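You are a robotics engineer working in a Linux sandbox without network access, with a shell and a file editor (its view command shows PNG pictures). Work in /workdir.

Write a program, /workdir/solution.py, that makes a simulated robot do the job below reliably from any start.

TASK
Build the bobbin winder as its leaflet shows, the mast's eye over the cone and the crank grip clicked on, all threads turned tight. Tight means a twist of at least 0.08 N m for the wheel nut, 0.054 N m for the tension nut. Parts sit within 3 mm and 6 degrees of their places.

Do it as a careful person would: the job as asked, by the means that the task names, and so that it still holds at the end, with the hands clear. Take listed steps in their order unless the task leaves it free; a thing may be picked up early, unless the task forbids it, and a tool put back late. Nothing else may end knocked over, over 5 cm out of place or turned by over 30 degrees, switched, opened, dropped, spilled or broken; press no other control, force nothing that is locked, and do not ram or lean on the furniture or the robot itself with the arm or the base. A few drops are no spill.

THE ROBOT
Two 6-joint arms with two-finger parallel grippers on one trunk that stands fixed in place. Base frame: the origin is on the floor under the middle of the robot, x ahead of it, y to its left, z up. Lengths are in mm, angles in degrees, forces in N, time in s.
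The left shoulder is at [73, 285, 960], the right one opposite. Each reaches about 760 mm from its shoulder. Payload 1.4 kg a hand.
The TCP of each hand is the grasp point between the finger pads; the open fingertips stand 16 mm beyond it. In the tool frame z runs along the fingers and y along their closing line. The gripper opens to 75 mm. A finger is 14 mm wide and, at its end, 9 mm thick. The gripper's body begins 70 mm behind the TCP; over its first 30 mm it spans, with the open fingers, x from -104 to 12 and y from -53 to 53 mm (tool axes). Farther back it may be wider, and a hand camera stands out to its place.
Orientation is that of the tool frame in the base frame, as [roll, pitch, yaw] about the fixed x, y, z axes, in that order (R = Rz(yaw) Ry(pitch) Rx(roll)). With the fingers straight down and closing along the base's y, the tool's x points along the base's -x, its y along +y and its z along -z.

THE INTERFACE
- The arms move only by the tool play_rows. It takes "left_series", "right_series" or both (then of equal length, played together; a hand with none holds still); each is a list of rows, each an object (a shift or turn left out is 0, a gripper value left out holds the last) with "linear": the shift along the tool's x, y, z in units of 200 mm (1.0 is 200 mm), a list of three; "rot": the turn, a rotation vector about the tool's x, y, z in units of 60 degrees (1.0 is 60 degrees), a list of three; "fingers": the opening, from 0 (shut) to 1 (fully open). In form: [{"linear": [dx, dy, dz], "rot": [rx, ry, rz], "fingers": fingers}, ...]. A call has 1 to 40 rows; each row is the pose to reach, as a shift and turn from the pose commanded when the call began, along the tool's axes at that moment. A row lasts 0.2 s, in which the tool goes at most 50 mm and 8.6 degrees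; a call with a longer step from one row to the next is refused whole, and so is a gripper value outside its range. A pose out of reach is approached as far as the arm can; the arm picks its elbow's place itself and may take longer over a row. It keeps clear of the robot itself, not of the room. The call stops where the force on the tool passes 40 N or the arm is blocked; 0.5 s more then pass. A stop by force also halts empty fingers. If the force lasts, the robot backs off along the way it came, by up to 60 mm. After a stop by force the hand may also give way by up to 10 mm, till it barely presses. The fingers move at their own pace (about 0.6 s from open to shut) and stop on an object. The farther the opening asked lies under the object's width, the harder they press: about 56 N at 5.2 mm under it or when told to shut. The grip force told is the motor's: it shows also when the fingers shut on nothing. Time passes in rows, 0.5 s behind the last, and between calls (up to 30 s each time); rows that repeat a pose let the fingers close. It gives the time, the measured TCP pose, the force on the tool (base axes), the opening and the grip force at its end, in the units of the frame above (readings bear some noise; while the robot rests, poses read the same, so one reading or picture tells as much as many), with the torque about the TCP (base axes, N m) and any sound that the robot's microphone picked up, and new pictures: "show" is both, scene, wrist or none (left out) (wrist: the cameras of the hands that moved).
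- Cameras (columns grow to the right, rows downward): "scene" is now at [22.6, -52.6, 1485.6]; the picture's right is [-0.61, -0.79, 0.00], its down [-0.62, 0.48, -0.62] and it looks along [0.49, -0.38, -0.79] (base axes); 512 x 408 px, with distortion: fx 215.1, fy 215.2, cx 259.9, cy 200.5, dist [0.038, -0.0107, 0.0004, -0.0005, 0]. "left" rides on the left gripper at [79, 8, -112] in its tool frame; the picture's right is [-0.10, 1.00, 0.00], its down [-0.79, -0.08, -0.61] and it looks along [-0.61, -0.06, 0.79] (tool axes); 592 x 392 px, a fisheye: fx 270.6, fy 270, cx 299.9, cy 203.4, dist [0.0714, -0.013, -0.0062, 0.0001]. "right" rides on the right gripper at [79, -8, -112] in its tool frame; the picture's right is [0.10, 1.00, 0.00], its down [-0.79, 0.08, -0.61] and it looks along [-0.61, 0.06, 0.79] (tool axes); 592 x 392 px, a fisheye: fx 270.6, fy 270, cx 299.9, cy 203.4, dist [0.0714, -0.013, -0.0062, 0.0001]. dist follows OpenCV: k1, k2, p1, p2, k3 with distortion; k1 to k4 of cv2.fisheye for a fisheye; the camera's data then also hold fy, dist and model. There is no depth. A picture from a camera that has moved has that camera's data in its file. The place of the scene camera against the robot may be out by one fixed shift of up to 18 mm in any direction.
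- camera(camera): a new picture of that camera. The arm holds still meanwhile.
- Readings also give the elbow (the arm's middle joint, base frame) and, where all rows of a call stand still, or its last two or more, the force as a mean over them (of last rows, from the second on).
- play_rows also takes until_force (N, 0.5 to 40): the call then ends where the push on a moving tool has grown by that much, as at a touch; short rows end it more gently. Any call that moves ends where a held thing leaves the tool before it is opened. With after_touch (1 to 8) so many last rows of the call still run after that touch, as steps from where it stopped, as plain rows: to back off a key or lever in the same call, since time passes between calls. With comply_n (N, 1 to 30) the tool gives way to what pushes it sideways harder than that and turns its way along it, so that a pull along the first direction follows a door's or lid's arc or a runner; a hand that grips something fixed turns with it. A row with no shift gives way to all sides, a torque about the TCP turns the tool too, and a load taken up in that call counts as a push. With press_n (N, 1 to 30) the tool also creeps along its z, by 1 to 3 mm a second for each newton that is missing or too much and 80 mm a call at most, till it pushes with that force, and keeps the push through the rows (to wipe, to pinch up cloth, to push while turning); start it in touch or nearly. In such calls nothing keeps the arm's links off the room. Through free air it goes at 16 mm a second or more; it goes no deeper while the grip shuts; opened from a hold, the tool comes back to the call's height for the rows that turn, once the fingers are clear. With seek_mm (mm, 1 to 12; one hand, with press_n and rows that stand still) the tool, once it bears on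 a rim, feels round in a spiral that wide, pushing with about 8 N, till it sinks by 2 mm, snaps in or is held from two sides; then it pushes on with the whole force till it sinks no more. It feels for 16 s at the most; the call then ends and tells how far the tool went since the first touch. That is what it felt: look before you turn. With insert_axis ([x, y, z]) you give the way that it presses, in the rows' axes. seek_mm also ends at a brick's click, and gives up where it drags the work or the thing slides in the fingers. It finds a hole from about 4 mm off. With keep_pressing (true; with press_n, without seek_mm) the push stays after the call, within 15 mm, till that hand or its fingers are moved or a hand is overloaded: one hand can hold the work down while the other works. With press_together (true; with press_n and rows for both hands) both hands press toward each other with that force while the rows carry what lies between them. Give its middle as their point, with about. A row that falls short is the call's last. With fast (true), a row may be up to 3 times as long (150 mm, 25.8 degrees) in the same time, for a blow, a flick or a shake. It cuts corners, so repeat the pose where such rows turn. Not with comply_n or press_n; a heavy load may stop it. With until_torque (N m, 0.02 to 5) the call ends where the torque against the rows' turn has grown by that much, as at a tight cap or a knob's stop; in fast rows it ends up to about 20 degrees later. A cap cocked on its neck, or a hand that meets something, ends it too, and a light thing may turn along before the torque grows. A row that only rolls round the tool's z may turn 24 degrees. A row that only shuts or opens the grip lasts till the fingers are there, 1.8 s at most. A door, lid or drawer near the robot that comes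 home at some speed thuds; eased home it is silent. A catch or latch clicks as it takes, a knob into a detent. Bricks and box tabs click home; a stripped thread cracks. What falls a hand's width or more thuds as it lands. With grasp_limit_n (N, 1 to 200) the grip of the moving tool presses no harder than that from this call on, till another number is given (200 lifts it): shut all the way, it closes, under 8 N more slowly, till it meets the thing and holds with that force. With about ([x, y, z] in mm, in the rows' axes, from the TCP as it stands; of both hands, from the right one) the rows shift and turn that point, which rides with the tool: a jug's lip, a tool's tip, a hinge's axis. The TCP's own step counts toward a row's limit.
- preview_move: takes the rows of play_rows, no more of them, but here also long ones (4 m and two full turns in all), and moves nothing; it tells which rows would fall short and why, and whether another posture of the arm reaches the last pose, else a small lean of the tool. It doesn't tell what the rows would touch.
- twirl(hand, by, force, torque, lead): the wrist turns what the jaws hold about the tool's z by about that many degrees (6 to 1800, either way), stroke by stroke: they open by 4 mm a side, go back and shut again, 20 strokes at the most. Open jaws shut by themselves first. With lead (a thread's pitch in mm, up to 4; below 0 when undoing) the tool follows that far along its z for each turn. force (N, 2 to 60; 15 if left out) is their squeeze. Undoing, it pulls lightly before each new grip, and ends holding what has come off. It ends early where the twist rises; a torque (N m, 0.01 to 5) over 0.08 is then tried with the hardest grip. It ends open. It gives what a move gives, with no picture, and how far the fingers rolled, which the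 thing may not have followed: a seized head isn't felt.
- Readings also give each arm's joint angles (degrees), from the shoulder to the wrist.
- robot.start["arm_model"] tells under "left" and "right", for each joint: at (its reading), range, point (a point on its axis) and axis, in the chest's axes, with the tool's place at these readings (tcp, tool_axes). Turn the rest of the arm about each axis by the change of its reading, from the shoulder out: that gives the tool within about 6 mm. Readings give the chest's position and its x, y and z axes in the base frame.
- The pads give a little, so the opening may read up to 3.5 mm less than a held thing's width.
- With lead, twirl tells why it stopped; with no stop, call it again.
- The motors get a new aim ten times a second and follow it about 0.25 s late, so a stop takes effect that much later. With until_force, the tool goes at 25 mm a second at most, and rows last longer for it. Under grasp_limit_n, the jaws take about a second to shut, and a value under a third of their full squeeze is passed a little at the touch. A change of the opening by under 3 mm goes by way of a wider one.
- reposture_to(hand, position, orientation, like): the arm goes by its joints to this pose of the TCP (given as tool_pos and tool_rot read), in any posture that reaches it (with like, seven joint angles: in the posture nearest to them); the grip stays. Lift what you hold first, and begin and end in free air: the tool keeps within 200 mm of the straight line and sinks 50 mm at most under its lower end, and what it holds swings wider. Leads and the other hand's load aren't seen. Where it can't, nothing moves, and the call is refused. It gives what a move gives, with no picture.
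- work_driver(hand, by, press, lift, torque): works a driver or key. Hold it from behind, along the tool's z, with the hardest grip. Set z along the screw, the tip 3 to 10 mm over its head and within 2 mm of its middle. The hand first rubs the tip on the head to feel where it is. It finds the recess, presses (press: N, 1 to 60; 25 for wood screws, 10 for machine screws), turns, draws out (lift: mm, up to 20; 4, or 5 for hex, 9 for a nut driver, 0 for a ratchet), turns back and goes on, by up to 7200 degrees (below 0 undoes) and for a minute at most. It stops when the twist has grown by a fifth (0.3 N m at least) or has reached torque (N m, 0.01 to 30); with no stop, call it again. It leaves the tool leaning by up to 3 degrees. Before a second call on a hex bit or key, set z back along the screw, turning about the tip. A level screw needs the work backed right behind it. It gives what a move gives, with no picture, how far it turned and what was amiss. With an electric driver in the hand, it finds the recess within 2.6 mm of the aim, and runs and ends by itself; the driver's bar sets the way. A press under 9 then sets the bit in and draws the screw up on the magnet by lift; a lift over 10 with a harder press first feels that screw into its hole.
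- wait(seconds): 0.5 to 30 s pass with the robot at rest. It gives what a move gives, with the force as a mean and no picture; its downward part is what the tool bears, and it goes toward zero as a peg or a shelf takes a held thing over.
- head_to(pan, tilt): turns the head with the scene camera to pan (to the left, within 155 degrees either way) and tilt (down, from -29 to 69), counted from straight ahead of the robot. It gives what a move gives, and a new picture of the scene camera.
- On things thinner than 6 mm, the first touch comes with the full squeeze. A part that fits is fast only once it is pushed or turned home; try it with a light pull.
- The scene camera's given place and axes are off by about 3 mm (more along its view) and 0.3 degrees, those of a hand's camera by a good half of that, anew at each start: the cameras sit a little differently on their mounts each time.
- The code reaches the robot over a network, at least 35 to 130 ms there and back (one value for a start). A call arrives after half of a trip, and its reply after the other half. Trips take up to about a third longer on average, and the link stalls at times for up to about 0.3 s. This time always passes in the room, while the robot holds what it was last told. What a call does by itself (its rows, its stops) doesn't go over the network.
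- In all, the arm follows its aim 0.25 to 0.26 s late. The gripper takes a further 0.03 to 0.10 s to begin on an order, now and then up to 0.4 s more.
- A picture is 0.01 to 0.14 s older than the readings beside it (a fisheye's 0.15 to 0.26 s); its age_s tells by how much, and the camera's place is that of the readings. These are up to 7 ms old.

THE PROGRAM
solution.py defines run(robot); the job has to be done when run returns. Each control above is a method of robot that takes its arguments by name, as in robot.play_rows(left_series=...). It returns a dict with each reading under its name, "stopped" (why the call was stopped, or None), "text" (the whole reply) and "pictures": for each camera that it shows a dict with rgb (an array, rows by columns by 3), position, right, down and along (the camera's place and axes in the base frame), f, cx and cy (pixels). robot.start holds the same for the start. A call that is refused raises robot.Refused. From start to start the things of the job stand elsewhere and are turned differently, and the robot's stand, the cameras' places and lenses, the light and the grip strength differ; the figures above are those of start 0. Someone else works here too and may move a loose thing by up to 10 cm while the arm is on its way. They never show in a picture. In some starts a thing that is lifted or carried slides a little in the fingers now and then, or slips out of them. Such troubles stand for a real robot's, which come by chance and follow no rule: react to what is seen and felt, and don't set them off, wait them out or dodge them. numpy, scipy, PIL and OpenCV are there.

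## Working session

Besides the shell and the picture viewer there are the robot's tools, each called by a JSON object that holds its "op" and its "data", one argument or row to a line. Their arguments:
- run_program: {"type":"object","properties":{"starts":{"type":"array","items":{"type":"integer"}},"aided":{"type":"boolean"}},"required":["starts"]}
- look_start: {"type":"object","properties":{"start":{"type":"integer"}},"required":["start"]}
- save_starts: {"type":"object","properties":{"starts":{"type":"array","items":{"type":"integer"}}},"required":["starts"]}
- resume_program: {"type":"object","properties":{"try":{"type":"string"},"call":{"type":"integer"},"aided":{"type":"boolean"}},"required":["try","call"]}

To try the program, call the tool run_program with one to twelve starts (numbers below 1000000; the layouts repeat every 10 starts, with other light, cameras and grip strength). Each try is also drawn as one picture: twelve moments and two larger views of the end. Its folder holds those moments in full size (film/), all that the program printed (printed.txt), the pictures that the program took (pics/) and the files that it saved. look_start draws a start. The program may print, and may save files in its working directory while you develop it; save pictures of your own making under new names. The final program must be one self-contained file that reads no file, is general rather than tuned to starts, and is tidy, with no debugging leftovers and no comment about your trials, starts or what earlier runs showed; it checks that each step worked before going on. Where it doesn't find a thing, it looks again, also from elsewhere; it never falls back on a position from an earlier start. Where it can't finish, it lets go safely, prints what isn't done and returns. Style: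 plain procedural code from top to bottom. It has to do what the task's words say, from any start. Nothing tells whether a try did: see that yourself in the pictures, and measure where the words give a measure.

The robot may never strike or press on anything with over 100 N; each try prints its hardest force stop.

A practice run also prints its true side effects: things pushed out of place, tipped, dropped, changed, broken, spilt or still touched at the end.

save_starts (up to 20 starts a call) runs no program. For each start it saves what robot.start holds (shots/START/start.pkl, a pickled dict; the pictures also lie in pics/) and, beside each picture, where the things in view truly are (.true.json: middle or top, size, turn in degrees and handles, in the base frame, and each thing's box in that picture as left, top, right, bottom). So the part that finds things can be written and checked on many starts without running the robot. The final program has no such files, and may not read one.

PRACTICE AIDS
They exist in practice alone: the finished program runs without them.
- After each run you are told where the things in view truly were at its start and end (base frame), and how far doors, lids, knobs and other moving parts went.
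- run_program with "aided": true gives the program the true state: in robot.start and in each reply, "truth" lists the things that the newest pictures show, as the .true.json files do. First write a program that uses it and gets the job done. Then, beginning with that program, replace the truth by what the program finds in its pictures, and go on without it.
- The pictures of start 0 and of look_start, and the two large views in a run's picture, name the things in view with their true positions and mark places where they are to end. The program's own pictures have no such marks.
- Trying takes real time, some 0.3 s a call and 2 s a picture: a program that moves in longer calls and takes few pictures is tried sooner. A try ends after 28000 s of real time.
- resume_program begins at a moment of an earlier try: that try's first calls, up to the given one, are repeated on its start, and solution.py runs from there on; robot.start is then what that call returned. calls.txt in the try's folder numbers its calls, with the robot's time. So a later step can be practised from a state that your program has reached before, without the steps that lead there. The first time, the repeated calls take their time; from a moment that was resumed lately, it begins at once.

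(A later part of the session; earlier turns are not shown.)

```bash
cd /workdir; sed -n 1,370p src/h_handle.py
```

```text
# ------------------------------------------------------------------ making sure of a thing

HOLDERS = {"washer": "board", "disc": "board", "rod": "block"}


def recalibrate():
    calibrate()
    for thing in job.things:
        if thing.seat is not None:
            thing.T = job.base.T @ thing.seat


def find_base_again():
    """Looks for the base round its last place. If it has moved, the earlier sightings keep the old site."""
    views = []
    for distance, search in ((260, 20), (380, 110), (380, 110)):
        views.append(look_at(job.base.T[:3, 3] + PLATE * UP, distance, before=views))
        found = sight_base(views[-1], search, keep=False)
        if found.good:
            moved = step_of(inv(job.base.T) @ found.T)
            if norm(moved[2:5] * (2, 1, 1)) > 6:
                old = Record(T=job.base.T)
                for sighting in job.sightings:
                    sighting.site = old if sighting.site is job.base else sighting.site
                job.base.T = old.T @ motion(moved * (0, 0, 1, 1, 1, 0))
            remember(found, job.base)
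            return recalibrate()
    raise Trouble("the base was not found")


def check_holder(views, holder):
    """Looks whether the board or the block has been moved."""
    stood = holder.T
    if stood is not None:
        suppose(holder, stood, 4)
        if judge(views, holder, 8).rating > 0.62:
            return
    holder.T = None
    holder.T = holder.T if find(views, holder) else stood


def find_again(thing):
    """Looks for a thing that isn't where it was: round that place first, then all over the bench."""
    last, thing.T, thing.seat = thing.T, None, None
    holder = next((t for t in job.things if t.kind == HOLDERS.get(thing.kind)), None)
    views = [] if last is None else [look_at(np.r_[last[:2, 3], TABLE], 260)]
    for more in (list, scan_bench):
        views += more()
        if views and holder:
            check_holder(views, holder)
        if views and find(views, thing):
            return
    raise Trouble(f"the {thing.kind} was not found")


def inspect_mast(mast, hands):
    """Settles the lying mast's pose with three pictures by one hand; tells whether it is still there."""
    last, views = mast.T, [look_at(middle_of(mast), 230, hands, skip=[mast])]
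    for _ in range(2):
        views.append(look_at(middle_of(mast), 230, [views[0].hand], views, [mast]))
    best = max(polish_mast(views, mast, last) + guesses_about(views, mast), default=Record(rating=0, T=last, doubt=mast.doubt),
               key=lambda guess: guess.rating - (norm((guess.T - last)[:3, 3]) / 250) ** 2)
    mast.T, mast.doubt = best.T, best.doubt
    return best.rating > 0.72


def inspect(thing, hands=HANDS):
    """Makes sure of a loose thing's pose with a close look from above, and from another side if need be."""
    views = []
    if thing.T is not None and thing.kind == "mast":
        if inspect_mast(thing, hands):
            return
    elif thing.T is not None:
        suppose(thing, thing.T, 4, 2 if thing.kind == "rod" else 0.3)
        for _ in range(2):
            views.append(look_at(middle_of(thing), 190, hands, views, [thing]))
            if thing.kind == "wheel" and sight(views[-1], thing, 10).good:
                turn_to_crank(views, thing)
            if sight(views[-1], thing, 10).good:
                return
    find_again(thing)


def anchor(view, keep=True, usual=np.eye(4)):
    """Corrects a picture's camera pose by the base in it, or else by the usual offset.

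    Gives the base's offset as the arm reads it, and whether the base is missing where it should show.
    """
    found = sight_base(view, keep=keep)
    offset = found.T @ inv(job.base.T) if found.score > 0.5 and found.count > 25 else usual
    view.T = inv(offset) @ view.T
    return offset, found.score <= 0.5 and found.count > 90


def set_seat(thing, T):
    thing.T, thing.seat = T, inv(job.base.T) @ T


def sight_crank(view, within):
    """Corrects how the wheel on its axle is turned; tells whether the crank pin showed."""
    wheel = first("wheel")
    wheel.T = job.base.T @ shift(*AXLE, STEPS[1].rest) @ turn("z", heading(wheel.seat[:3, 0]))
    if not turn_to_crank([view], wheel, within):
        wheel.T = job.base.T @ wheel.seat
        return False
    set_seat(wheel, wheel.T)
    return True


def inspect_crank():
    views, wheel = [], first("wheel")
    for _ in range(3):
        views.append(look_at(middle_of(wheel) + 10 * UP, 190, HANDS, views, [wheel]))
        anchor(views[-1])
        if sight_crank(views[-1], 180):
            return
    raise Trouble("the crank pin was not found")


def fit_seated(views, part, T):
    """Fits a part that should sit at T in all these pictures; gives its mean score and pose."""
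    cover, play = others(part, T[:3, 3]), {"rod": 6.5, "mast": 3.0}.get(part.kind)
    doubt = {"cone": (1, 1, 1.5, 3, 3, 1), "mast": (0.7, 0.7, 4, 0.6, 0.6, 1)}.get(part.kind, (1, 1, 1.5, 0.6, 0.6, 1))
    T = leaning(views, part.shape, T, play, cover) if play else T
    fits = [fit(view, part.shape, T, doubt, 0, cover) for view in views]
    return Record(score=np.mean([found.score * (found.count > 15) for found in fits]),
                  T=T @ motion(np.mean([step_of(inv(T) @ found.T) for found in fits], 0)))


def rod_pose():
    return job.base.T @ shift(*HOLE, STEPS[11].rest)


def sight_rod(view):
    """Corrects how the rod leans in its wide hole, if the picture clearly shows another lean."""
    rod = first("rod")
    found, known = fit_seated([view], rod, rod_pose()), fit(view, rod.shape, rod.T, np.full(6, 0.3), 0, others(rod, rod.T[:3, 3]))
    if found.score > max(0.45, known.score + 0.1) and known.count > 40:
        set_seat(rod, found.T)


def held_doubt(part, hand):
    """How a part may lie otherwise in the fingers, and the likeliest shift. A small part's distance hardly shows, and is kept."""
    ray = unit(part.grasped[:3, 3] - mount(hand)[:3, 3])
    likely, unlikely = 1.5 * np.cross(ray, (0, 1, 0)), 0.25 * ray
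    if part.kind == "mast":
        likely, unlikely = 2 * part.axis, 0.5 * np.cross(part.axis, (0, 1, 0))
    if part.kind == "cone":
        likely, unlikely = 4 * part.axis, 2 * np.cross(part.axis, (0, 1, 0))
    moves = np.array([(0, 0, 0, *likely), (0, 0, 0, *unlikely), (0, 0, 0, 0, 1, 0), (0.5, 0, 0, 0, 0, 0), (0, 1, 0, 0, 0, 0), (0, 0, 0.5, 0, 0, 0)])
    steps = step_of(inv(part.grasped) @ shift(0, 0, PAD) @ motion(moves) @ shift(0, 0, -PAD) @ part.grasped)
    spin = np.diag([0, 0, 2.0 * (part.kind in ("mast", "wheel")), 0, 0, 0]) ** 2
    return steps.T @ steps + spin + 1e-4 * np.eye(6), likely


def sight_held(view, part, touching=False):
    """Corrects the pose of a part in the hand, which may have slid or, if it is long, swung there on the way."""
    if not has_hold(view.hand):
        raise Trouble(f"the {part.kind} has left the hand")
    T, (doubt, likely) = view.T @ inv(mount(view.hand)), held_doubt(part, view.hand)
    cover, pads = others(part, T[:3, 3]), T @ shift(0, 0, PAD)
    starts = np.array([(share, side) for share in ((0, 1, -1, 2, -2) if part.kind in ("mast", "cone") else (0, 1, -1))
                       for side in ((0, 1.5, -1.5) if part.kind == "mast" else (0,))])
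    fits = [fit(view, part.shape, T @ shift(*share * likely + (0, side, 0)) @ part.grasped, doubt, 0, cover) for share, side in starts]
    found = fits[np.argmax([f.score for f in fits] - abs(starts) @ (0.04, 0.02))]
    if found.score < 0.75 * part.clearness and not touching:
        swings = (0, -7, 7, -15, 15, -25, 25) if part.kind in ("mast", "cone", "rod", "wheel") else (0,)
        slips = [(down, angle) for down in (0, 3, 6, 10) for angle in swings]
        fits = [fit(view, part.shape, shift(0, 0, -down) @ pads @ turn("y", angle) @ inv(pads) @ T @ part.grasped, 2 * doubt, 0, cover)
                for down, angle in slips]
        again = fits[np.argmax([f.score for f in fits] - abs(np.array(slips)) @ (0.004, 0.006))]
        if again.score > max(found.score + 0.2, 0.5):
            part.slid += norm(((inv(T) @ again.T) - part.grasped)[:3, 3])
            found, part.grasped = again, inv(T) @ again.T
    part.in_hand = inv(T) @ found.T
    return found


# ------------------------------------------------------------------ taking and laying down

def note_hold(part, before, grasp):
    """Notes a part's pose in the hand once the pads have closed: in their middle, and square to them."""
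    pad = apply(grasp, (0, 0, PAD))
    axis = before[:3, :3] @ (UP if off_axis(grasp) < 5 else np.r_[MAST_EYE, 0])
    part.axis, part.clearness, part.slid = unit(axis * (1, 0, 1)), 0.5, 0.0
    square = aligned(axis, part.axis)
    if off_axis(grasp) > EYE_HOLD:
        square = aligned(before[:3, 2], np.sign(before[1, 2]) * np.array([0, 1.0, 0]))
    part.in_hand = part.grasped = shift(0, 0, PAD) @ square @ shift(0, -apply(before, pad)[1], -PAD) @ before


def approach(hand, part, grasp):
    """Brings the open fingers round the part by sight. A second look counts half, since the fingers then hide some of it."""
    height, touch = middle_of(part)[2], over_floor(part.T @ grasp, part)[0] > 1
    travel(hand, backed_off(tools_for(part, part.T, grasp)), opening(part))
    for search, share in ((8, 1.0), (0, 0.5)):
        seen, part.T = part.T, shift(0, 0, height - middle_of(part)[2]) @ part.T
        found = fit_thing(look(hand), part, search)
        good = found.good or found.score > 0.55
        part.T = seen @ motion(good * share * step_of(inv(seen) @ found.T))
        if search and not good and part.seat is None:
            raise Trouble(f"the {part.kind} isn't where it was")
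        target = shift(0, 0, 4 * touch) @ tools_for(part, part.T, grasp)
        if norm((tool(hand) - target)[:3, 3] * (1, 1, 1 - 0.6 * touch)) > 1.6:
            arrive(hand, target)
    if touch:
        land(hand, tools_for(part, part.T, grasp), PAD * UP, 2)
        relax(hand)


def pick(hand, part, grasp, lift=True):
    """Takes a part in this grasp, and lifts it. A grasp that fails is shunned from then on."""
    arm, width = job.arms[hand], GRIPS[part.kind][0]
    part.missed.append(part.T @ grasp)
    approach(hand, part, grasp)
    before = inv(tool(hand)) @ part.T
    grip(hand, 0)
    if not (has_hold(hand) and 0.6 * width - 2 < arm.width < 1.3 * width + 7):
        part.seat = None
        raise Trouble(f"the fingers missed the {part.kind}")
    part.missed.pop()
    note_hold(part, before, grasp)
    arm.holds = part
    if lift:
        part.seat = None
        slide(hand, shift(0, 0, LIFT) @ tool(hand), 8)
        part.clearness = sight_held(look(hand), part).score


def back_away(hand):
    """Draws the hand a little away from where it is, on the freest of a few ways."""
    T = tool(hand)
    ways = np.array([backed_off(T), T @ shift(0, 0, -30), shift(0, 0, 35) @ T, shift(*25 * unit(shoulder(hand) - T[:3, 3]) + 12 * UP) @ T])
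    gaps = gaps_at(hand, ways, job.arms[hand].width, obstacles(hand), load_of(hand)).min(-1)
    slide(hand, ways[np.argmax(np.minimum(gaps, 1))], 10)


def let_go(hand):
    """Opens the hand where it is and draws it away."""
    arm = job.arms[hand]
    relax(hand)
    if arm.holds:
        arm.holds.T = where(arm.holds)
    grip(hand, arm.width + MARGIN)
    arm.holds = None
    back_away(hand)


def lay_down(hand, part, T):
    """Lays the held part on the table in the pose T."""
    travel(hand, shift(0, 0, 25) @ T @ inv(part.in_hand))
    sight_held(look(hand), part)
    slide(hand, shift(0, 0, 6) @ T @ inv(part.in_hand), 6)
    land(hand, T @ inv(part.in_hand), PAD * UP, 2)
    let_go(hand)
    suppose(part, T, 3)


def put_away(hand):
    """Lays the held part on a free place."""
    part = job.arms[hand].holds
    places = free_places(part, 60)
    costs = rate_putting(hand, part, inv(part.in_hand)[None], places)[0]
    if costs.min() > HOPELESS:
        raise Trouble(f"there is no place for the {part.kind}")
    lay_down(hand, part, places.poses[np.argmin(costs)])


def move_aside(part, plan):
    pick(plan.hand, part, plan.grasp)
    lay_down(plan.hand, part, plan.to)


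def drag(part, plan):
    """Sets the shut fingertips on a part and draws it over the table."""
    hand, spot = plan.hand, apply(inv(part.T), plan.spot)
    travel(hand, backed_off(plan.tool), 0)
    suppose(part, part.T, 4, 1, 2)
    sight(look(hand), part, 8)
    land(hand, shift(*apply(part.T, spot) - plan.spot) @ plan.tool, 16 * UP, 3)
    force_through(hand, loaded(hand, pose(place=np.linspace(0, 1, 14)[:, None] * plan.way) @ tool(hand), 16 * UP, -3 * UP))
    part.T = shift(*0.85 * plan.way) @ part.T
    relax(hand)
    back_away(hand)


def fetch(part, step):
    """Takes the part in a grasp that suits its step. What hinders is laid aside; the part itself is dragged or laid elsewhere if need be."""
    for moves in range(6):
        goal = goal_of(step, part)
        if part.seat is None:
            nearest = cheapest(rate_carrying(part, part.T, goal) if part.T is not None else [])
            inspect(part, [nearest.hand] if nearest.cost < HOPELESS else HANDS)
        else:
            suppose(part, part.T, 2, 0.5, 1)
        hinders = hindrance(part)
        if hinders:
            inspect(hinders)
            detour = plan_detour(hinders, None)
            if detour.cost < HOPELESS:
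                move_aside(hinders, detour)
                continue
        plan = cheapest(rate_carrying(part, part.T, goal))
        awkward = plan.cost > 40 and part.seat is None
        if awkward and part.kind not in TALL and part.T[2, 3] < TABLE + 10:
            pull = plan_drag(part)
            if pull.cost + taking_cost(part, shift(*pull.way) @ part.T) + 15 + 15 * moves < taking_cost(part, part.T):
                drag(part, pull)
                continue
        detour = plan_detour(part, goal) if awkward else cheapest([])
        if detour.cost + 10 + 8 * moves < plan.cost:
            move_aside(part, detour)
        elif plan.cost < HOPELESS:
            pick(plan.hand, part, plan.grasp, part.seat is None or part.kind == "mast")
            return plan.hand
        else:
            break
    raise Trouble(f"no hand can bring the {part.kind} to its place")


# ------------------------------------------------------------------ fitting a part on

def plan_work(hand, part, step):
    """Chooses how the held part is turned on its way in, differently at each attempt, and how far a nut is turned in a stroke."""
    goal = goal_of(step, part)
    costs = rate_putting(hand, part, inv(part.in_hand)[None], goal)[0]
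    best = np.argmin((with_stroke(costs) if step.twist else costs) + job.rng.uniform(0, 6 * job.attempt * (part.kind != "mast"), len(costs)))
    if costs[best] > HOPELESS:
        raise Trouble(f"the {part.kind} can't be brought to its place in this grasp")
    stroke = 10.0 * max(np.argmin(np.r_[costs[best - np.arange(1, 17)] < costs[best] + 25, False]), 4) if step.twist else 0.0
    T = where(part) if part.seat is not None and not step.twist else goal.poses[best]
    return Record(hand=hand, part=part, step=step, yaw=yaw_on_base(T), stroke=stroke, offset=np.eye(4), error=np.zeros(3),
                  mouth=mouth_of(step), seat=step.rest - step.mouth, clear={"crank grip": 20.0, "seat": 34.0}.get(step.kind, 14.0))


def yaw_on_base(T):
    return heading((inv(job.base.T) @ T)[:3, 0])


def mouth_of(step):
    return pose(job.base.T[:3, :3], apply(first(step.host).T, (*step.at, step.mouth)))


def foot_of(work):
    """The place of the held part's foot, from the mouth."""
    return apply(inv(work.mouth) @ where(work.part) @ turn("z", -work.yaw), work.error)


def tool_over(work, place, turned=0.0):
    """The tool's pose with the held part's foot at this place, and turned clockwise by so many degrees."""
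    return work.mouth @ pose(place=place) @ turn("z", -turned) @ shift(*-work.error) @ turn("z", work.yaw) @ inv(work.part.in_hand)


def measure(work, touching=False):
    """Corrects the mouth, and the part's pose in the hand, by a new picture; gives the foot's place."""
    view = look(work.hand)
    work.offset, missing = anchor(view, not touching, work.offset)
    above = foot_of(work)[2] > work.clear - 8
    if missing and above:
        raise Trouble("the base isn't where it was")
    if above and work.part.kind == "crank grip":
        sight_crank(view, 40)
    if above and work.part.kind == "seat":
        sight_rod(view)
    sight_held(view, work.part, touching)
    work.mouth = work.offset @ mouth_of(work.step)
    return foot_of(work)
```

```bash
cd /workdir; sed -n 371,704p src/h_handle.py
```

```text
def bear_down(work, newtons):
    push_down(work.hand, work.part.in_hand[:3, 3], newtons)


def rub(work, middle, radius, newtons=2.5):
    """Presses the part down and rubs its foot to and fro through this middle, in all directions."""
    beat = np.arange(1, 40)[:, None] * np.pi / 3
    angle = beat / 13 + job.rng.uniform(0, np.pi)
    way = np.hstack([np.cos(angle), np.sin(angle), 0 * angle]) * (beat < beat[-1])
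    twist = 5 * np.sin(beat[:, 0] * 4 / 13) * (work.part.kind == "mast")
    tools = pose(place=radius * np.sin(beat) * way) @ tool_over(work, (*middle[:2], foot_of(work)[2]), twist)
    force_through(work.hand, loaded(work.hand, tools, work.part.in_hand[:3, 3], newtons * (0.2 * np.cos(beat - 0.5) * way - UP)))


def withdraw(work):
    """Lifts the part off the mouth, gently. If it doesn't come, it counts as mounted."""
    relax(work.hand)
    foot = foot_of(work)
    for height in np.linspace(foot[2], work.clear, int((work.clear - foot[2]) / 9) + 2)[1:]:
        press(work.hand, tool_over(work, (*foot[:2], height), turned_by(work)), 3)
        if foot_of(work)[2] < height - 11:
            set_seat(work.part, inv(work.offset) @ where(work.part))
            raise Trouble(f"the {work.part.kind} is stuck")
    work.part.seat = None


def is_astray(work):
    foot = foot_of(work)
    return norm(foot[:2]) > {"spring": 5.5, "mast": 8}.get(work.part.kind, 12) or foot[2] < work.seat - 7


def has_entered(work):
    if -3.5 < foot_of(work)[2] < -2:
        bear_down(work, 4)
    return foot_of(work)[2] < -3.5 and not (work.part.kind == "mast" and is_astray(work))


def lower_cone(work):
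    """The cone's wide mouth needs no search: it is led down by sight and centred on its seat. Tells whether it got there."""
    aim, start = np.zeros(3), foot_of(work)[2] - work.seat
    for height in [h for h in (50, 32, 16, 5) if h < start + 6] + [-1, 4, -1, 4, -1]:
        press(work.hand, tool_over(work, aim + (work.seat + height) * UP), 4)
        foot = measure(work, True)
        if foot[2] - work.seat > height + 8:
            return False
        if height < 0 and norm(foot[:2]) < 1.3:
            break
        aim = np.clip(aim - 0.6 * foot, -4, 4) * (1, 1, 0)
    return True


def lower(work):
    """Lowers the entered part bit by bit; where it snags, it is pressed harder and rubbed.

    Tells whether it got to its seat or, the first time, so far in that it can be left to drop there.
    """
    kind, snags = work.part.kind, 0
    if kind == "seat":
        set_seat(first("rod"), rod_pose())
        work.mouth = work.offset @ mouth_of(work.step)
    middle = np.clip(0.5 * foot_of(work), -1.5, 1.5) * (1, 1, 0) * (kind != "seat")
    for _ in range(30):
        before = foot_of(work)[2]
        if before - work.seat > 3:
            press(work.hand, tool_over(work, middle + max(before - 9, work.seat - 1) * UP), 3)
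            if before - foot_of(work)[2] > 3:
                continue
        bear_down(work, (4 if before - work.seat < 5 else 3) + 2 * snags)
        foot = measure(work, True)
        if foot[2] - work.seat < 1.8 - min(GRIPS[kind][1][0], 0) + 0.5 * snags:
            return not is_astray(work)
        if before - foot[2] < 2:
            snags += 1
            if snags > (3 if foot[2] < -6 else 1):
                return foot[2] < (-14 if kind == "mast" else -8) and not is_astray(work) and work.part.seat is None
            rub(work, middle * (snags % 2 == 0), 1.5 + 0.5 * snags, 2 + 0.5 * snags)
    return False


def has_clicked():
    return [sound for sound in job.heard if sound in ("heard: snap", "heard: pop")][-1:] == ["heard: snap"]


def click_on(work):
    """Presses the crank grip until it clicks; the wheel may have turned along."""
    for newtons in (4, 8, 14, 22):
        bear_down(work, newtons)
        if has_clicked():
            foot, wheel = measure(work, True), first("wheel")
            set_seat(wheel, wheel.T @ turn("z", heading(apply(inv(wheel.T) @ mouth_of(work.step), foot))))
            return True
    return False


def goes_home(work):
    """Whether the part that is pressed on the mouth has entered, and could then be brought to its seat."""
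    return has_entered(work) and {"crank grip": click_on, "cone": lower_cone}.get(work.part.kind, lower)(work)


def turned_by(work):
    """How far the hand has turned clockwise from the start of its stroke."""
    return wrap(work.yaw - heading((inv(work.mouth) @ where(work.part))[:3, 0]) - 80) + 80


def swing(work, place, to, sink=0.0, newtons=0.0, **options):
    """Turns the hand about the nut's axis to this point of its stroke; meanwhile it sinks and presses."""
    share = np.linspace(0, 1, int(abs(to - turned_by(work)) / 7.4) + 2)[1:]
    tools = tool_over(work, place - sink * share[:, None] * UP, to + (turned_by(work) - to) * (1 - share))
    return force_through(work.hand, loaded(work.hand, tools, work.part.in_hand[:3, 3], -newtons * UP), **options)


def holds_fast(work):
    """Tries with a light pull whether the nut has caught its thread."""
    relax(work.hand)
    before = measure(work, True)
    press(work.hand, shift(0, 0, 9) @ tool(work.hand))
    return measure(work, True)[2] - before[2] < 2.5


def catches(work, middle):
    """Turns the nut that is pressed on the thread by a stroke; tells whether it has caught."""
    rub(work, middle, 1.0)
    swing(work, np.r_[middle[:2], foot_of(work)[2]], work.stroke, newtons=2.5)
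    return holds_fast(work)


def tighten(work):
    """Turns the nut that has caught, stroke by stroke, until the twist rises early in a stroke that follows a stop."""
    hand, nut, stopped = work.hand, work.part, False
    relax(hand)
    place = foot_of(work) * (0.5, 0.5, 1)
    for _ in range(int(4500 / work.stroke)):
        set_seat(nut, mouth_of(work.step) @ shift(0, 0, place[2]))
        grip(hand, GRIPS[nut.kind][0] + 10)
        swing(work, place, 0)
        grip(hand, 0, 35)
        if job.arms[hand].width < 0.7 * GRIPS[nut.kind][0]:
            break
        reply = swing(work, place, work.stroke, work.stroke / 360, until_torque=2.5 * work.step.twist)
        if reply["stopped"] and stopped and turned_by(work) < 60 and measure(work, True)[2] - work.seat < 3:
            return
        stopped, place[2] = bool(reply["stopped"]), max(place[2] - turned_by(work) / 360, work.seat - 0.5)
    raise Trouble(f"the {nut.kind} didn't get tight")


def likeliest(errors, belief):
    """The middle of the densest cluster of weighted errors."""
    near = np.exp(-0.5 * np.sum((errors[:300, None, :2] - errors[:, :2]) ** 2, -1) / 0.7 ** 2) * belief
    weights = near[np.argmax(near.sum(1))]
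    return weights @ errors / weights.sum()


def likely_errors(work):
    """Samples of how far the held part's foot may lie from where it seems: mostly along the camera's ray, or where the mast swings."""
    T, along, aside = inv(work.mouth) @ tool(work.hand), 1.2 + 0.3 * work.part.slid, 0.35
    way = unit(foot_of(work) - (T @ mount(work.hand))[:3, 3])
    if work.part.kind == "mast":
        way, along, aside = np.cross(T[:3, 1], UP), along + 0.8, 0.7
    return aside * job.rng.standard_t(3, (2000, 3)) + along * job.rng.standard_t(3, (2000, 1)) * way


def search_mouth(work):
    """Lands the held part on the mouth, and rubs it over the rim where it doesn't drop in; tells whether it went home or caught.

    A picture hardly tells how far along the camera's ray the part lies. The height of a touch does, and each miss
    rules some errors out.
    """
    hand, twist, errors = work.hand, work.step.twist, likely_errors(work)
    belief, drift = np.ones(len(errors)), np.zeros(3)
    for attempt in range(7):
        follow(hand, way_down(hand, tool_over(work, 5 * UP - drift), 7))
        if not attempt:
            drift = np.clip(0.5 * measure(work), -1.5, 1.5) * (1, 1, 0)
        land(hand, tool_over(work, -drift), work.part.in_hand[:3, 3], 2.5)
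        if not twist and goes_home(work):
            return True
        foot = measure(work, True)
        drift = np.clip(drift + 0.4 * foot, -2.5, 2.5) * (1, 1, 0)
        belief = belief * (np.exp(-0.5 * ((foot - work.error + errors)[:, 2] - 0.1) ** 2 / 0.7 ** 2) + 0.1)
        work.error, middle = likeliest(errors, belief), -0.5 * drift
        if twist and norm(foot_of(work)[:2]) < 2 and catches(work, middle):
            return True
        for radius in (2, 2.7) if not twist and foot_of(work)[2] > -5 else ():
            rub(work, middle, radius + 0.2 * attempt)
            if goes_home(work):
                return True
            middle = np.clip(middle - 0.6 * foot_of(work), -3.5, 3.5)
        belief = belief * (1 - 0.6 * np.exp(-0.5 * np.sum((errors - work.error)[:, :2] ** 2, 1) / (0.6 if twist else 1.0) ** 2))
        work.error = likeliest(errors, belief)
        withdraw(work)
        slide(hand, tool_over(work, work.clear * UP), 14)
        measure(work)
    return False


def put_on(work):
    """Brings the held part to its seat, from where it already is if it has been let go there; a nut only onto its thread."""
    step, job.heard = work.step, []
    if work.part.seat is not None:
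        measure(work, True)
        if holds_fast(work) if step.twist else goes_home(work):
            return
        withdraw(work)
    travel(work.hand, tool_over(work, (step.top - step.mouth + work.clear) * UP))
    measure(work)
    if not (lower_cone if step.kind == "cone" else search_mouth)(work):
        withdraw(work)
        raise Trouble(f"the {step.kind} didn't go on")


def fit_mounted(views, part, step, yaw):
    """Fits of a part that was let go over its place: resting there, and ever higher up."""
    rests = mouth_of(step) @ shift(0, 0, step.rest - step.mouth) @ turn("z", yaw + np.arange(0, 360, 90 if part.kind == "mast" else 360))
    fits = [fit_seated(views, part, T) for T in rests]
    best = np.argmax([found.score + 0.05 * (found is fits[0]) for found in fits])
    return [fits[best]] + [fit_seated(views, part, rests[best] @ shift(0, 0, rise)) for rise in np.arange(3, 2 + step.mouth - step.rest, 3)]


def is_seated(part, step, views):
    """Looks from up to three sides whether the part that was let go sits in its place; if not, notes where it is."""
    yaw = 90 * np.round(yaw_on_base(part.T) / 90) if part.kind == "mast" else yaw_on_base(part.T)
    rest, tall = mouth_of(step) @ shift(0, 0, step.rest - step.mouth) @ turn("z", yaw), part.kind in ("rod", "cone", "mast")
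    for count in (1, 2, 3):
        set_seat(part, rest)
        if len(views) < count:
            views.append(look_at(middle_of(part), 200 + 40 * tall, HANDS, views, [part], 1 - 0.35 * tall))
        anchor(views[-1])
        if count > 1 or part.kind not in ("rod", "mast"):
            fits = fit_mounted(views, part, step, yaw)
            best = max(fits, key=lambda found: found.score + 0.12 * (found is fits[0]))
            if best.score > 0.42 and norm((best.T - rest)[:3, 3]) < (2 if part.kind == "cone" else 2.5):
                set_seat(part, best.T)
                return True
    guesses = []
    for T, doubt, search in [(best.T, 0.5, 0)] + [(rest, 8, 16)] * (not tall):
        suppose(part, T, doubt)
        guesses.append(judge(views, part, search))
    best = max(guesses, key=lambda guess: guess.rating)
    if best.rating > 0.52:
        set_seat(part, best.T)
        return norm((best.T - rest)[:3, 3]) < 2
    job.unknown = [(s, 0.0) for s in placed(part.shape, rest)]
    try:
        find_again(part)
    except Trouble:
        print(f"The {part.kind} shows poorly in its place, and nowhere else.")
        set_seat(part, rest)
    job.unknown = []
    return part.seat is not None


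def eye_is_over_cone(mast):
    return abs(yaw_on_base(mast.T)) < 45


def fit_on(part, step):
    """One attempt at a step of the leaflet; tells whether the part then sits in its place."""
    hand = next((hand for hand in HANDS if job.arms[hand].holds is part), None)
    if not hand and part.seat is None and part.T is not None and norm((part.T - mouth_of(step))[:2, 3]) < 20:
        seated = is_seated(part, step, []) and not step.twist
    else:
        if step.host == "wheel" and not hand:
            inspect_crank()
        work = plan_work(hand or fetch(part, step), part, step)
        put_on(work)
        if step.twist:
            tighten(work)
        set_seat(part, mouth_of(step) @ shift(0, 0, work.seat) @ turn("z", work.yaw))
        let_go(work.hand)
        seated = step.kind == "crank grip" and has_clicked() or is_seated(part, step, [look(work.hand)])
    recalibrate()
    if step.kind == "crank grip":
        return seated and has_clicked()
    return seated and (step.kind != "mast" or eye_is_over_cone(part))


def recover(keep=None):
    """Gets both hands clear after trouble, and free of any part but keep."""
    for hand, arm in job.arms.items():
        part = arm.holds
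        try:
            if part and part.seat is None and has_hold(hand):
                if part is not keep:
                    put_away(hand)
            elif part or not is_parked(hand):
                let_go(hand)
        except Trouble as trouble:
            print(f"The {hand} hand didn't get clear: {trouble}")


def do_step(step):
    part = next(thing for thing in job.things if thing.kind == step.kind and not thing.done)
    for job.attempt in range(14):
        try:
            if job.attempt:
                find_base_again()
            part.done = fit_on(part, step)
            if part.done:
                return
        except Trouble as trouble:
            print(f"Trying the {step.kind} again: {trouble}")
            recover(part if job.attempt % 2 == 0 or part.kind == "rod" else None)
    raise Trouble(f"the {step.kind} could not be fitted")


def get_ready():
    for job.attempt in range(4):
        try:
            find_parts(survey_room())
            job.unknown = []
            return
        except Trouble as trouble:
            print(f"Looking round again: {trouble}")
            recover()
    raise Trouble("the work place could not be surveyed")


def run(robot):
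    to_do = list(STEPS)
    try:
        wake(robot)
        get_ready()
        while to_do:
            do_step(to_do[0])
            to_do.pop(0)
    except Trouble as trouble:
        print(f"Not done ({trouble}):", ", ".join(step.kind for step in to_do))
        recover()
    for hand in HANDS:
        try:
            park(hand)
        except Trouble as trouble:
            print(f"The {hand} hand isn't parked: {trouble}")
```

```bash
cd /workdir; cat src/e_room.py; cat dev/aid.py; cat dev/x_mast.py; cat dev/l2.sh
```

```text
# ------------------------------------------------------------------ the room

LEAFLET_WIDTH, LEAFLET_LEAN = 416.0, 20.0
LEAFLET = [solid([(0.1, 0), (0.1, 312)], at=turn("y", LEAFLET_LEAN) @ shift(1.5, 0, 0), half=(1.5, LEAFLET_WIDTH / 2))]
TRUNK = [(box((-250, -400, 800), (165, 400, 855)), 8.0)] + [
    (solid([(55, -110), (55, 40)], at=shift(*shoulder(hand))), 8.0) for hand in HANDS]


def flat_map(view, frame, xs, ys):
    """The picture laid on a grid in the frame's xy plane, as log colours; NaN where it shows nothing."""
    x, y = np.meshgrid(xs, ys, indexing="ij")
    uv = pixels(view, apply(frame, np.stack([x, y, 0 * x], -1)))
    return np.where(shown(view, uv)[..., None], np.log(sample(view.rgb, uv).astype(np.float32) + 10), np.nan)


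def band(grey, rows, columns):
    """For each cell, the mean over a rectangle that is given relative to it."""
    mean = cv2.blur(grey, (columns[1] - columns[0], rows[1] - rows[0]))
    return np.roll(mean, (-(rows[0] + rows[1]) // 2, -(columns[0] + columns[1]) // 2), (0, 1))


def best_place(view, centre, yaws, reach, rate, z=0.0):
    """The level pose round centre that rate likes best; rate gets a grey map with cells of 4 mm."""
    grid, best = np.arange(-reach - 300, reach + 300, 4.0), (-np.inf, None)
    for yaw in yaws:
        frame = shift(centre[0], centre[1], TABLE) @ turn("z", yaw)
        grey = flat_map(view, frame @ shift(0, 0, z), grid, grid).mean(2)
        scores = rate(np.nan_to_num(grey, nan=np.nanmedian(grey)).astype(np.float32))[75:-75, 75:-75]
        i, j = np.unravel_index(np.argmax(scores), scores.shape)
        if scores[i, j] > best[0]:
            best = scores[i, j], frame @ shift(grid[i + 75], grid[j + 75], 0)
    return best


def rate_base(grey):
    """A dark, even plate of 260 x 100 mm with something lighter on all sides."""
    inside = np.maximum.reduce([band(grey, (a, a + 15), (-10, 10)) for a in (-30, -15, 0, 15)])
    sides = [band(grey, (a, a + 28), c) for a in (-28, 0) for c in ((-19, -15), (15, 19))]
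    sides += [band(grey, r, (-10, 10)) for r in ((-39, -35), (35, 39))]
    steps = np.minimum(np.array(sides) - inside, 0.5)
    return steps.mean(0) + steps.min(0)


def rate_leaflet(grey):
    """The light foot of the leaflet, with the darker table before it."""
    steps = [band(grey, (0, 3), (c, c + 26)) - band(grey, (-3, 0), (c, c + 26)) for c in range(-52, 52, 26)]
    return np.minimum(steps, 0.7).mean(0)


def centre_leaflet(view, leaflet):
    """Shifts the leaflet along its foot to where its two sides show."""
    ys, half = np.arange(-340, 340, 2.0), int(LEAFLET_WIDTH / 4)
    grey = flat_map(view, leaflet @ turn("y", LEAFLET_LEAN - 90), np.arange(10, 150, 4.0), ys).mean(2)
    rise = np.clip(np.nan_to_num(grey[:, 4:] - grey[:, :-4]), -0.5, 0.5).sum(0)
    return leaflet @ shift(0, ys[half + 2:][np.argmax(rise[:-2 * half] - rise[2 * half:])], 0)


def find_tape(view):
    """The bench's frame: on the rightmost yellow tape, with x along it and away from the robot."""
    ys, found = np.arange(-700, 500, 3.0), []
    for yaw in np.arange(-85, 85, 1.0):
        r, g, b = np.moveaxis(flat_map(view, turn("z", yaw) @ shift(0, 0, TABLE), np.arange(200, 900, 8.0), ys), 2, 0)
        yellow = np.nan_to_num(g - b - abs(r - g))
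        ridge = np.clip(yellow - np.maximum(np.roll(yellow, 5, 1), np.roll(yellow, -5, 1)), -0.02, 0.25).mean(0)
        found += [(score, yaw, y) for score, y in zip(np.convolve(ridge, [0.25, 0.5, 0.25], "same"), ys) if score > 0.02]
    score, yaw, y = max(found, default=(0, 0, 0))
    score, yaw, y = max([f for f in found if f[0] > 0.6 * score and f[2] < y - 300] or [(score, yaw, y)])
    return score, turn("z", yaw) @ shift(0, y, TABLE)


def find_bench(view):
    """The poses of the bench (level with the leaflet's foot), the leaflet and the base, or None."""
    tape_score, bench = find_tape(view)
    yaw = heading(bench[:3, 0])
    leaflet_score, leaflet = max((best_place(view, apply(bench, (x, -250, 0)), yaw + np.arange(-7, 8), 100, rate_leaflet)
                                  for x in (550, 700, 850)), key=lambda found: found[0])
    leaflet = centre_leaflet(view, leaflet)
    bench = bench @ shift((inv(bench) @ leaflet)[0, 3], 0, 0)
    _, base = best_place(view, apply(bench, (-170, -220, 0)), range(0, 180, 5), 140, rate_base, 15)
    base_score, base = best_place(view, base[:3, 3], heading(base[:3, 0]) + np.arange(-4, 5), 16, rate_base, 15)
    return (bench, leaflet, base) if tape_score > 0.04 and leaflet_score > 0.3 and base_score > 0.25 else None


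def find_wall(views, bench):
    """How far right of the tape the table meets the side wall."""
    ys, steps = np.arange(-650, -550, 2.0), 0
    for view in views:
        grey = flat_map(view, bench, np.arange(-380, 120, 5.0), ys).mean(2)
        steps = steps + np.clip(np.nan_to_num(np.roll(grey, 3, 1) - np.roll(grey, -3, 1)), -0.3, 0.3).sum(0)
    return -ys[4:-4][np.argmax(np.convolve(steps, np.ones(5), "same")[4:-4])]


def set_room(bench, leaflet, wall, doubt):
    """Notes the fixed obstacles, each with a padding for the doubt about its place."""
    job.bench, job.leaflet, job.wall = bench, leaflet, wall
    other_leaflet = [solid([(0.1, 0), (0.1, 312)], at=turn("y", LEAFLET_LEAN) @ shift(1.5, 380, 0), half=(1.5, 300))]
    job.room = [(box((-400, -1200, 700), (1500, 1200, TABLE)), 0.0), *TRUNK,
                (placed([box((-1500, -wall - 200, -100), (900, -wall, 900))], bench)[0], doubt),
                (placed(LEAFLET, leaflet)[0], doubt), (placed(other_leaflet, bench)[0], 22.0)]


def sight_gaps(eyes, target, slabs):
    """How narrowly the line from each eye to the target passes the obstacles."""
    share = np.linspace(0.1, 0.88, 20)[:, None]
    return clearance(eyes[..., None, :] + share * (target - eyes[..., None, :]), np.zeros(20), slabs, 15.0).min(-1)


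def viewpoints(hand, target, distances):
    """Free tool poses from which the hand's camera shows the target above the fingers."""
    distance, tilt, yaw = (a.ravel() for a in np.meshgrid(distances, range(-30, 50, 10), range(-60, 61, 15)))
    middle = apply(job.arms[hand].mount, unit(np.array([0, -0.38, 1])) * distance[:, None])
    tools = shift(*target) @ pointing(heading(target - shoulder(hand)) + yaw, tilt) @ pose(place=-middle)
    tools = tools[gaps_at(hand, tools, 75, obstacles(hand, parked=True), load_of(hand)).min(-1) > 25]
    return tools[sight_gaps((tools @ mount(hand))[:, :3, 3], target, slabs_of(TRUNK)) > 0] if len(tools) else tools


def rate_views(hand, target, distance, before, skip, steepness):
    """Viewpoints and their costs: best from this distance, this steeply, and not as in the pictures before."""
    tools = viewpoints(hand, target, distance * np.array([1, 1.2, 1.5, 1.9]))
    if not len(tools):
        return tools, np.zeros(0)
    eyes = (tools @ mount(hand))[:, :3, 3]
    away = unit(eyes - target)
    cost = norm(eyes - target, axis=1) / distance + 1.2 * abs(steepness - away[:, 2]) + (joints_for(hand, tools)[:, 5] / 130) ** 2
    cost += np.maximum(10 - sight_gaps(eyes, target, obstacles(skip=skip, room=False)), 0) / 8
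    for view in before:
        cost += np.maximum(0.7 - norm(away - unit(view.T[:3, 3] - target), axis=1), 0) * 2
    return tools, cost + job.rng.uniform(0, 0.15 * job.attempt, len(cost))


def look_at(target, distance, hands=HANDS, before=(), skip=(), steepness=1.0):
    """A picture of the target from the hand that sees it best."""
    options = [(cost + 0.15 * is_parked(hand), hand, T) for hand in hands
               for T, cost in zip(*rate_views(hand, target, distance, before, skip, steepness))]
    if not options:
        raise Trouble("no hand can look at that place")
    _, hand, T = min(options, key=lambda option: option[0])
    travel(hand, T, None if job.arms[hand].holds else 75)
    return look(hand)


def scan_bench():
    """Pictures that cover the bench between the leaflet, the wall and the other kit."""
    targets = [apply(job.bench, (x, y, 10)) for y, xs in zip(np.linspace(30, 110 - job.wall, 3), [(-130, -320), (-320, -130), (-70, -300)])
               for x in xs]
    return [look_at(target, 270) for target in targets]


def others(thing, near, reach=260):
    """The solids of the other things round a place."""
    return [s for t in job.things if t is not thing and t.T is not None and norm(where(t)[:2, 3] - near[:2]) < reach
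            for s in placed(t.shape, where(t))]


def sight_base(view, search=0.0, keep=True):
    """Fits the base in a picture, widening the search as needed, and keeps a good fit for the calibration."""
    base, cover = job.base, others(job.base, job.base.T[:3, 3])
    found = fit(view, base.shape, base.T, (0.6, 0.6, 0.6, 3, 3, 2), 0, cover)
    if search > 0 or found.score < 0.55 and found.count > 70:
        guesses = ([np.eye(4)] if not search else turn("z", np.arange(-24, 25, 3)) if search > 60 else
                   [turn("z", a) @ shift(0, 0, z) for a in (-6, -3, 0, 3, 6) for z in (-12, 0, 12)])
        again = fit(view, base.shape, base.T, (3, 3, 4, 30, 30, 12), search or 8, cover if search < 60 else (), guesses)
        found = again if again.score > found.score + 0.02 else found
    found.good = found.score > 0.5 and found.count > 70
    if found.good and keep:
        remember(found, base)
    return found


def where(thing):
    for hand, arm in job.arms.items():
        if arm.holds is thing:
            return tool(hand) @ thing.in_hand
    return thing.T


def calibrate_arm(hand):
    """Looks at the base from several sides; gives the pictures."""
    spots, views, been = viewpoints(hand, job.base.T[:3, 3], (230, 300, 380, 470)), [], []
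    if not len(spots):
        return views
    distance = norm(spots[:, :3, 3] - job.base.T[:3, 3], axis=1)
    distance, joints = distance + job.rng.uniform(0, 60 * job.attempt, len(spots)), joints_for(hand, spots)
    been.append(np.argmin(abs(distance - 220) + 3 * abs(joints[:, 5]) + abs(lean(spots) - 170)))
    for _ in range(5):
        been.append(np.argmax(norm(joints[:, None] - joints[been], axis=2).min(1) - 0.15 * distance))
    for spot in spots[been[:1] + sorted(been[1:], key=lambda i: joints[i, 5])]:
        travel(hand, spot, 75)
        view = look(hand)
        fingers = fit_fingers(view)
        if fingers.score > 0.45:
            remember(fingers)
        known = sum(s.hand == hand and s.site is job.base for s in job.sightings)
        if not any(s.site for s in job.sightings):
            job.base.T = max((job.base.T @ turn("z", a) for a in (0, 180)),
                             key=lambda T: fit(view, job.base.shape, T, (3, 3, 4, 30, 30, 10), 45).score)
        sight_base(view, 45 if known < 2 else 20)
        calibrate()
        views.append(view)
    return views


def new_thing(kind, T=None):
    thing = Record(kind=kind, shape=SHAPES[kind], T=T, doubt=None, seat=None, done=False, turning=None, missed=[])
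    job.things.append(thing)
    return thing


def wake(robot):
    """Takes over the robot's start readings and draws both arms back."""
    vars(job).clear()
    vars(job).update(robot=robot, things=[], sightings=[], heard=[], room=TRUNK, unknown=[], attempt=0, rng=np.random.default_rng(0), arms={
        hand: Record(q=None, aim=None, play=0.0, fault=USUAL_FAULT, holds=None) for hand in HANDS})
    note_readings(robot.start)
    for hand, arm in job.arms.items():
        arm.mount = inv(arm.aim) @ camera_pose(robot.start["pictures"][hand])
    for hand in HANDS:
        take_over(hand)
    for hand in HANDS:
        slide(hand, parking(hand), 25)


def survey_room():
    """Finds the bench and the base with the head camera, then calibrates both arms on the base."""
    first, job.things, job.sightings = job.robot.start["head pan, tilt"][0], [], []
    for pan, tilt in ((first, 55), (first - 20, 50), (first + 20, 50), (0, 45)):
        scene = view_of(call("head_to", pan=pan, tilt=tilt)["pictures"]["scene"])
        found = find_bench(scene)
        if found:
            break
    else:
        raise Trouble("the bench and the winder's base were not found")
    bench, leaflet, base = found
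    wall = find_wall([scene], bench)
    set_room(bench, leaflet, wall, 25.0)
    job.base, views = new_thing("base", base), []
    job.unknown = [(placed([box((-430, -wall, 0), (0, 150, 80))], bench)[0], 0.0)]
    for hand in sorted(HANDS, key=lambda h: norm(shoulder(h) - base[:3, 3])):
        views += calibrate_arm(hand)[:1]
    for view in scan_bench():
        sight_base(view, 20)
        views.append(view)
    calibrate()
    for view in views:
        view.T = eye_of(view)
    offset = shift(*(job.base.T - base)[:3, 3])
    set_room(offset @ bench, offset @ leaflet, find_wall(views, offset @ bench), 7.0)
    return views

NAMES={'washer':'thrust washer','wheel':'drive wheel','wheel nut':'wheel nut','crank grip':'crank grip','spindle':'winder spindle','tyre':'rubber tyre','bobbin':'plastic bobbin','disc':'tension disc0','disc2':'tension disc1','spring':'tension spring','tension nut':'tension nut','rod':'cone rod','seat':'cone seat','cone':'winding cone'}
def true_base():
    b=job.robot.truth.get('winder base'); return b and shift(*b['centre'][:2],TABLE)@turn('z',b['yaw'])
def true_of(part,origin=None):
    if true_base() is None or where(part) is None: return None
    n=NAMES.get(part.kind,'thread mast').rstrip('0'); off=true_base()@inv(job.base.T); p=apply(off,where(part)[:3,3])
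    ts=[t for t in job.robot.newest if t['name']==n]
    if not ts: return None
    t=min(ts,key=lambda t:norm(np.array(t['centre'])-p)); c=apply(inv(true_base()),t['centre'])
    c=c-[0,0,t['size'][2]/2] if part.kind!='mast' else c-(inv(job.base.T)@where(part))[:3,:3]@[-29,-20.5,79]
    return np.r_[c-(0 if origin is None else origin),t['tilt']].round(1)
def inb(T): return (inv(job.base.T)@T)[:3,3]
def tl(T): return int(round((180-lean(T))*np.sign(-T[2,0])))
def wrapf(name,after=None,before=None):
    f=globals()[name]
    def g(*a,**k):
        if before: before(*a,**k)
        r=f(*a,**k)
        if after: after(r,*a,**k)
        return r
    globals()[name]=g
def caller(n=3): return _sys._getframe(n).f_code.co_name
def _m(r,w,touching=False):
    part=w.part
    log('  touch' if touching else '  near',r.round(1),'true',true_of(part,inb(mouth_of(w.step))),'slip',step_of(inv(part.grasped)@part.in_hand)[3:].round(1),'sc',job.hs,job.bs,*(['SLID',part.slid] if part.slid else []))
wrapf('measure',_m)
wrapf('sight_held',lambda r,*a,**k:setattr(job,'hs',round(r.score,2)))
wrapf('sight_base',lambda r,*a,**k:setattr(job,'bs',round(r.score,2)))
wrapf('pick',lambda r,hand,part,G,lift=True:log(' picked w',job.arms[hand].width,'sc',getattr(job,'hs',0),'slip',step_of(inv(part.grasped)@part.in_hand).round(1),'err',true_of(part,inb(where(part))),*(['SLID',part.slid] if part.slid else [])),lambda hand,part,G,lift=True:log(' pick',part.kind,hand,'tilt',tl(part.T@G),'at',G[:3,3].round(0)))
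def _ft(r,view,thing,search=0.):
    if caller(3)=='approach' or caller(4)=='inspect': log('  see',thing.kind,'pick' if caller(3)=='approach' else 'insp',r.score,r.colour,(r.T-thing.T)[:3,3].round(1))
wrapf('fit_thing',_ft)
wrapf('find',lambda r,views,th:log(' find',th.kind,r,len(views),true_of(th,inb(th.T)) if r else ''))
wrapf('inspect_mast',lambda r,m,h:log(' inspect mast',r,true_of(m,inb(m.T))))
wrapf('find_again',None,lambda th:log(' FIND AGAIN',th.kind))
wrapf('lay_down',lambda r,hand,part,T:log(' laid',part.kind,T[:3,3].round(0),'err',true_of(part,inb(T))))
wrapf('is_seated',lambda r,part,step,views:log(' seated',r,len(views),'seen',None if part.T is None else (inb(part.T)-inb(mouth_of(step))-[0,0,step.rest-step.mouth]).round(1),'true',true_of(part,inb(mouth_of(step))+[0,0,step.rest-step.mouth])))
wrapf('lower_cone',lambda r,w:log('  cone lowered',r))
wrapf('sight_rod',lambda r,v:log('   rod top',(inb(first('rod').T@shift(0,0,85))-[*HOLE,91]).round(1),'true',true_of(first('rod'),np.array([*HOLE,6]))))
_call0=call
def call(control,**k):
    try: return _call0(control,**k)
    except Trouble as t: log('  REFUSED',t); raise
def _tk0(hand): job.tk=(job.arms[hand].q,job.robot.last['clock'])
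def _tk1(r,hand):
    d=job.arms[hand].q-job.tk[0]
    if abs(d).max()>0.35: log('  takeover moved',d.round(1),job.robot.last['clock']-job.tk[1])
wrapf('take_over',_tk1,_tk0)
wrapf('plan_work',lambda w,*a:log(' work yaw',w.yaw,'stroke',w.stroke,'tilt',tl(tool_over(w,UP))))
wrapf('sight_crank',lambda r,v,a:log('   crank',r,heading(first('wheel').seat[:3,0])))
wrapf('eye_is_over_cone',lambda r,m:log(' eye',r,heading(m.seat[:3,0])))
wrapf('has_entered',lambda r,w:log('  in?',r,foot_of(w).round(1)))
wrapf('rub',lambda r,w,m,rad,*a:log('  rub',np.round(m[:2],1),rad,foot_of(w).round(1)))
wrapf('lower',lambda r,w:log('  lowered',r))
wrapf('catches',lambda r,w,m:log('  catches',r))
wrapf('withdraw',None,lambda w:log('  withdraw'))
wrapf('bear_down',lambda r,w,n:log('  push',n,foot_of(w).round(1)))
def _o(r,w,place,to,*a,**k):
    if to>0: log('  stroke',round(turned_by(w)),'M',r[w.hand+'_moment'][2],'w',job.arms[w.hand].width,'z',foot_of(w)[2],'STOP' if r['stopped'] else '')
wrapf('swing',_o)
def _c(r,control,**k):
    s=[l for l in sounds() if l.strip() and 'picture' not in l]
    if r.get('stopped') and 'until_torque' not in k or any(w in r['text'] for w in ('click','thud','crack','heard','sound')): log('  TEXT',r.get('stopped'),s)
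wrapf('call',_c)
def _sr(views):
    for h in HANDS: log(h,job.arms[h].fault.round(1),sum(s.hand==h and s.site is not None for s in job.sightings))
    if true_base() is not None: log('base off',step_of(inv(true_base())@job.base.T),'wall',job.wall)
wrapf('survey_room',_sr)
wrapf('find_parts',lambda r,v:checkpoint('survey'))
wrapf('fit_on',lambda r,part,step:log('RESULT',step.kind,r,'cpu',int(_time.process_time())),lambda part,step:log('STEP',step.kind,job.attempt))
wrapf('do_step',lambda r,step:checkpoint(step.kind))
_print=print
def print(*a): log('PRINT',*a); _print(*a)
_QUIET|={'<listcomp>'}
_fit2=fit
def _sv(r,view,part,touching=False): save('fit',view.n,part.kind,r.T,r.T,r.score,r.count,view.T,[])
wrapf('sight_held',_sv)
wrapf('drag',None,lambda part,p:log(' DRAG',part.kind,p.hand,round(p.cost),p.way.round(0),'lean',round(180-lean(p.tool)),'from',part.T[:3,3].round(0)))
wrapf('plan_detour',lambda p,part,goal:log(' detour',part.kind,round(min(p.cost,999))))
wrapf('rate_turning',lambda c,*a:log(' turning',c.round(0)))
def main(robot):
    wake(robot); get_ready()
    for st in STEPS[11:]: do_step(st)
#!/bin/sh
# l2.sh start from to
/workdir/dev/lg.sh $1 | awk -v a=$2 -v b=$3 '{n=substr($1,2)+0} n>=a && n<=b' | grep -v "CHECK\|RESULT" | sed 's/^\[\([0-9]*\) [0-9]*\]/\1/; s/ slip \[[^]]*\] sc/ sc/; s/ \]/]/g' | cut -c1-${W:-120}
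```

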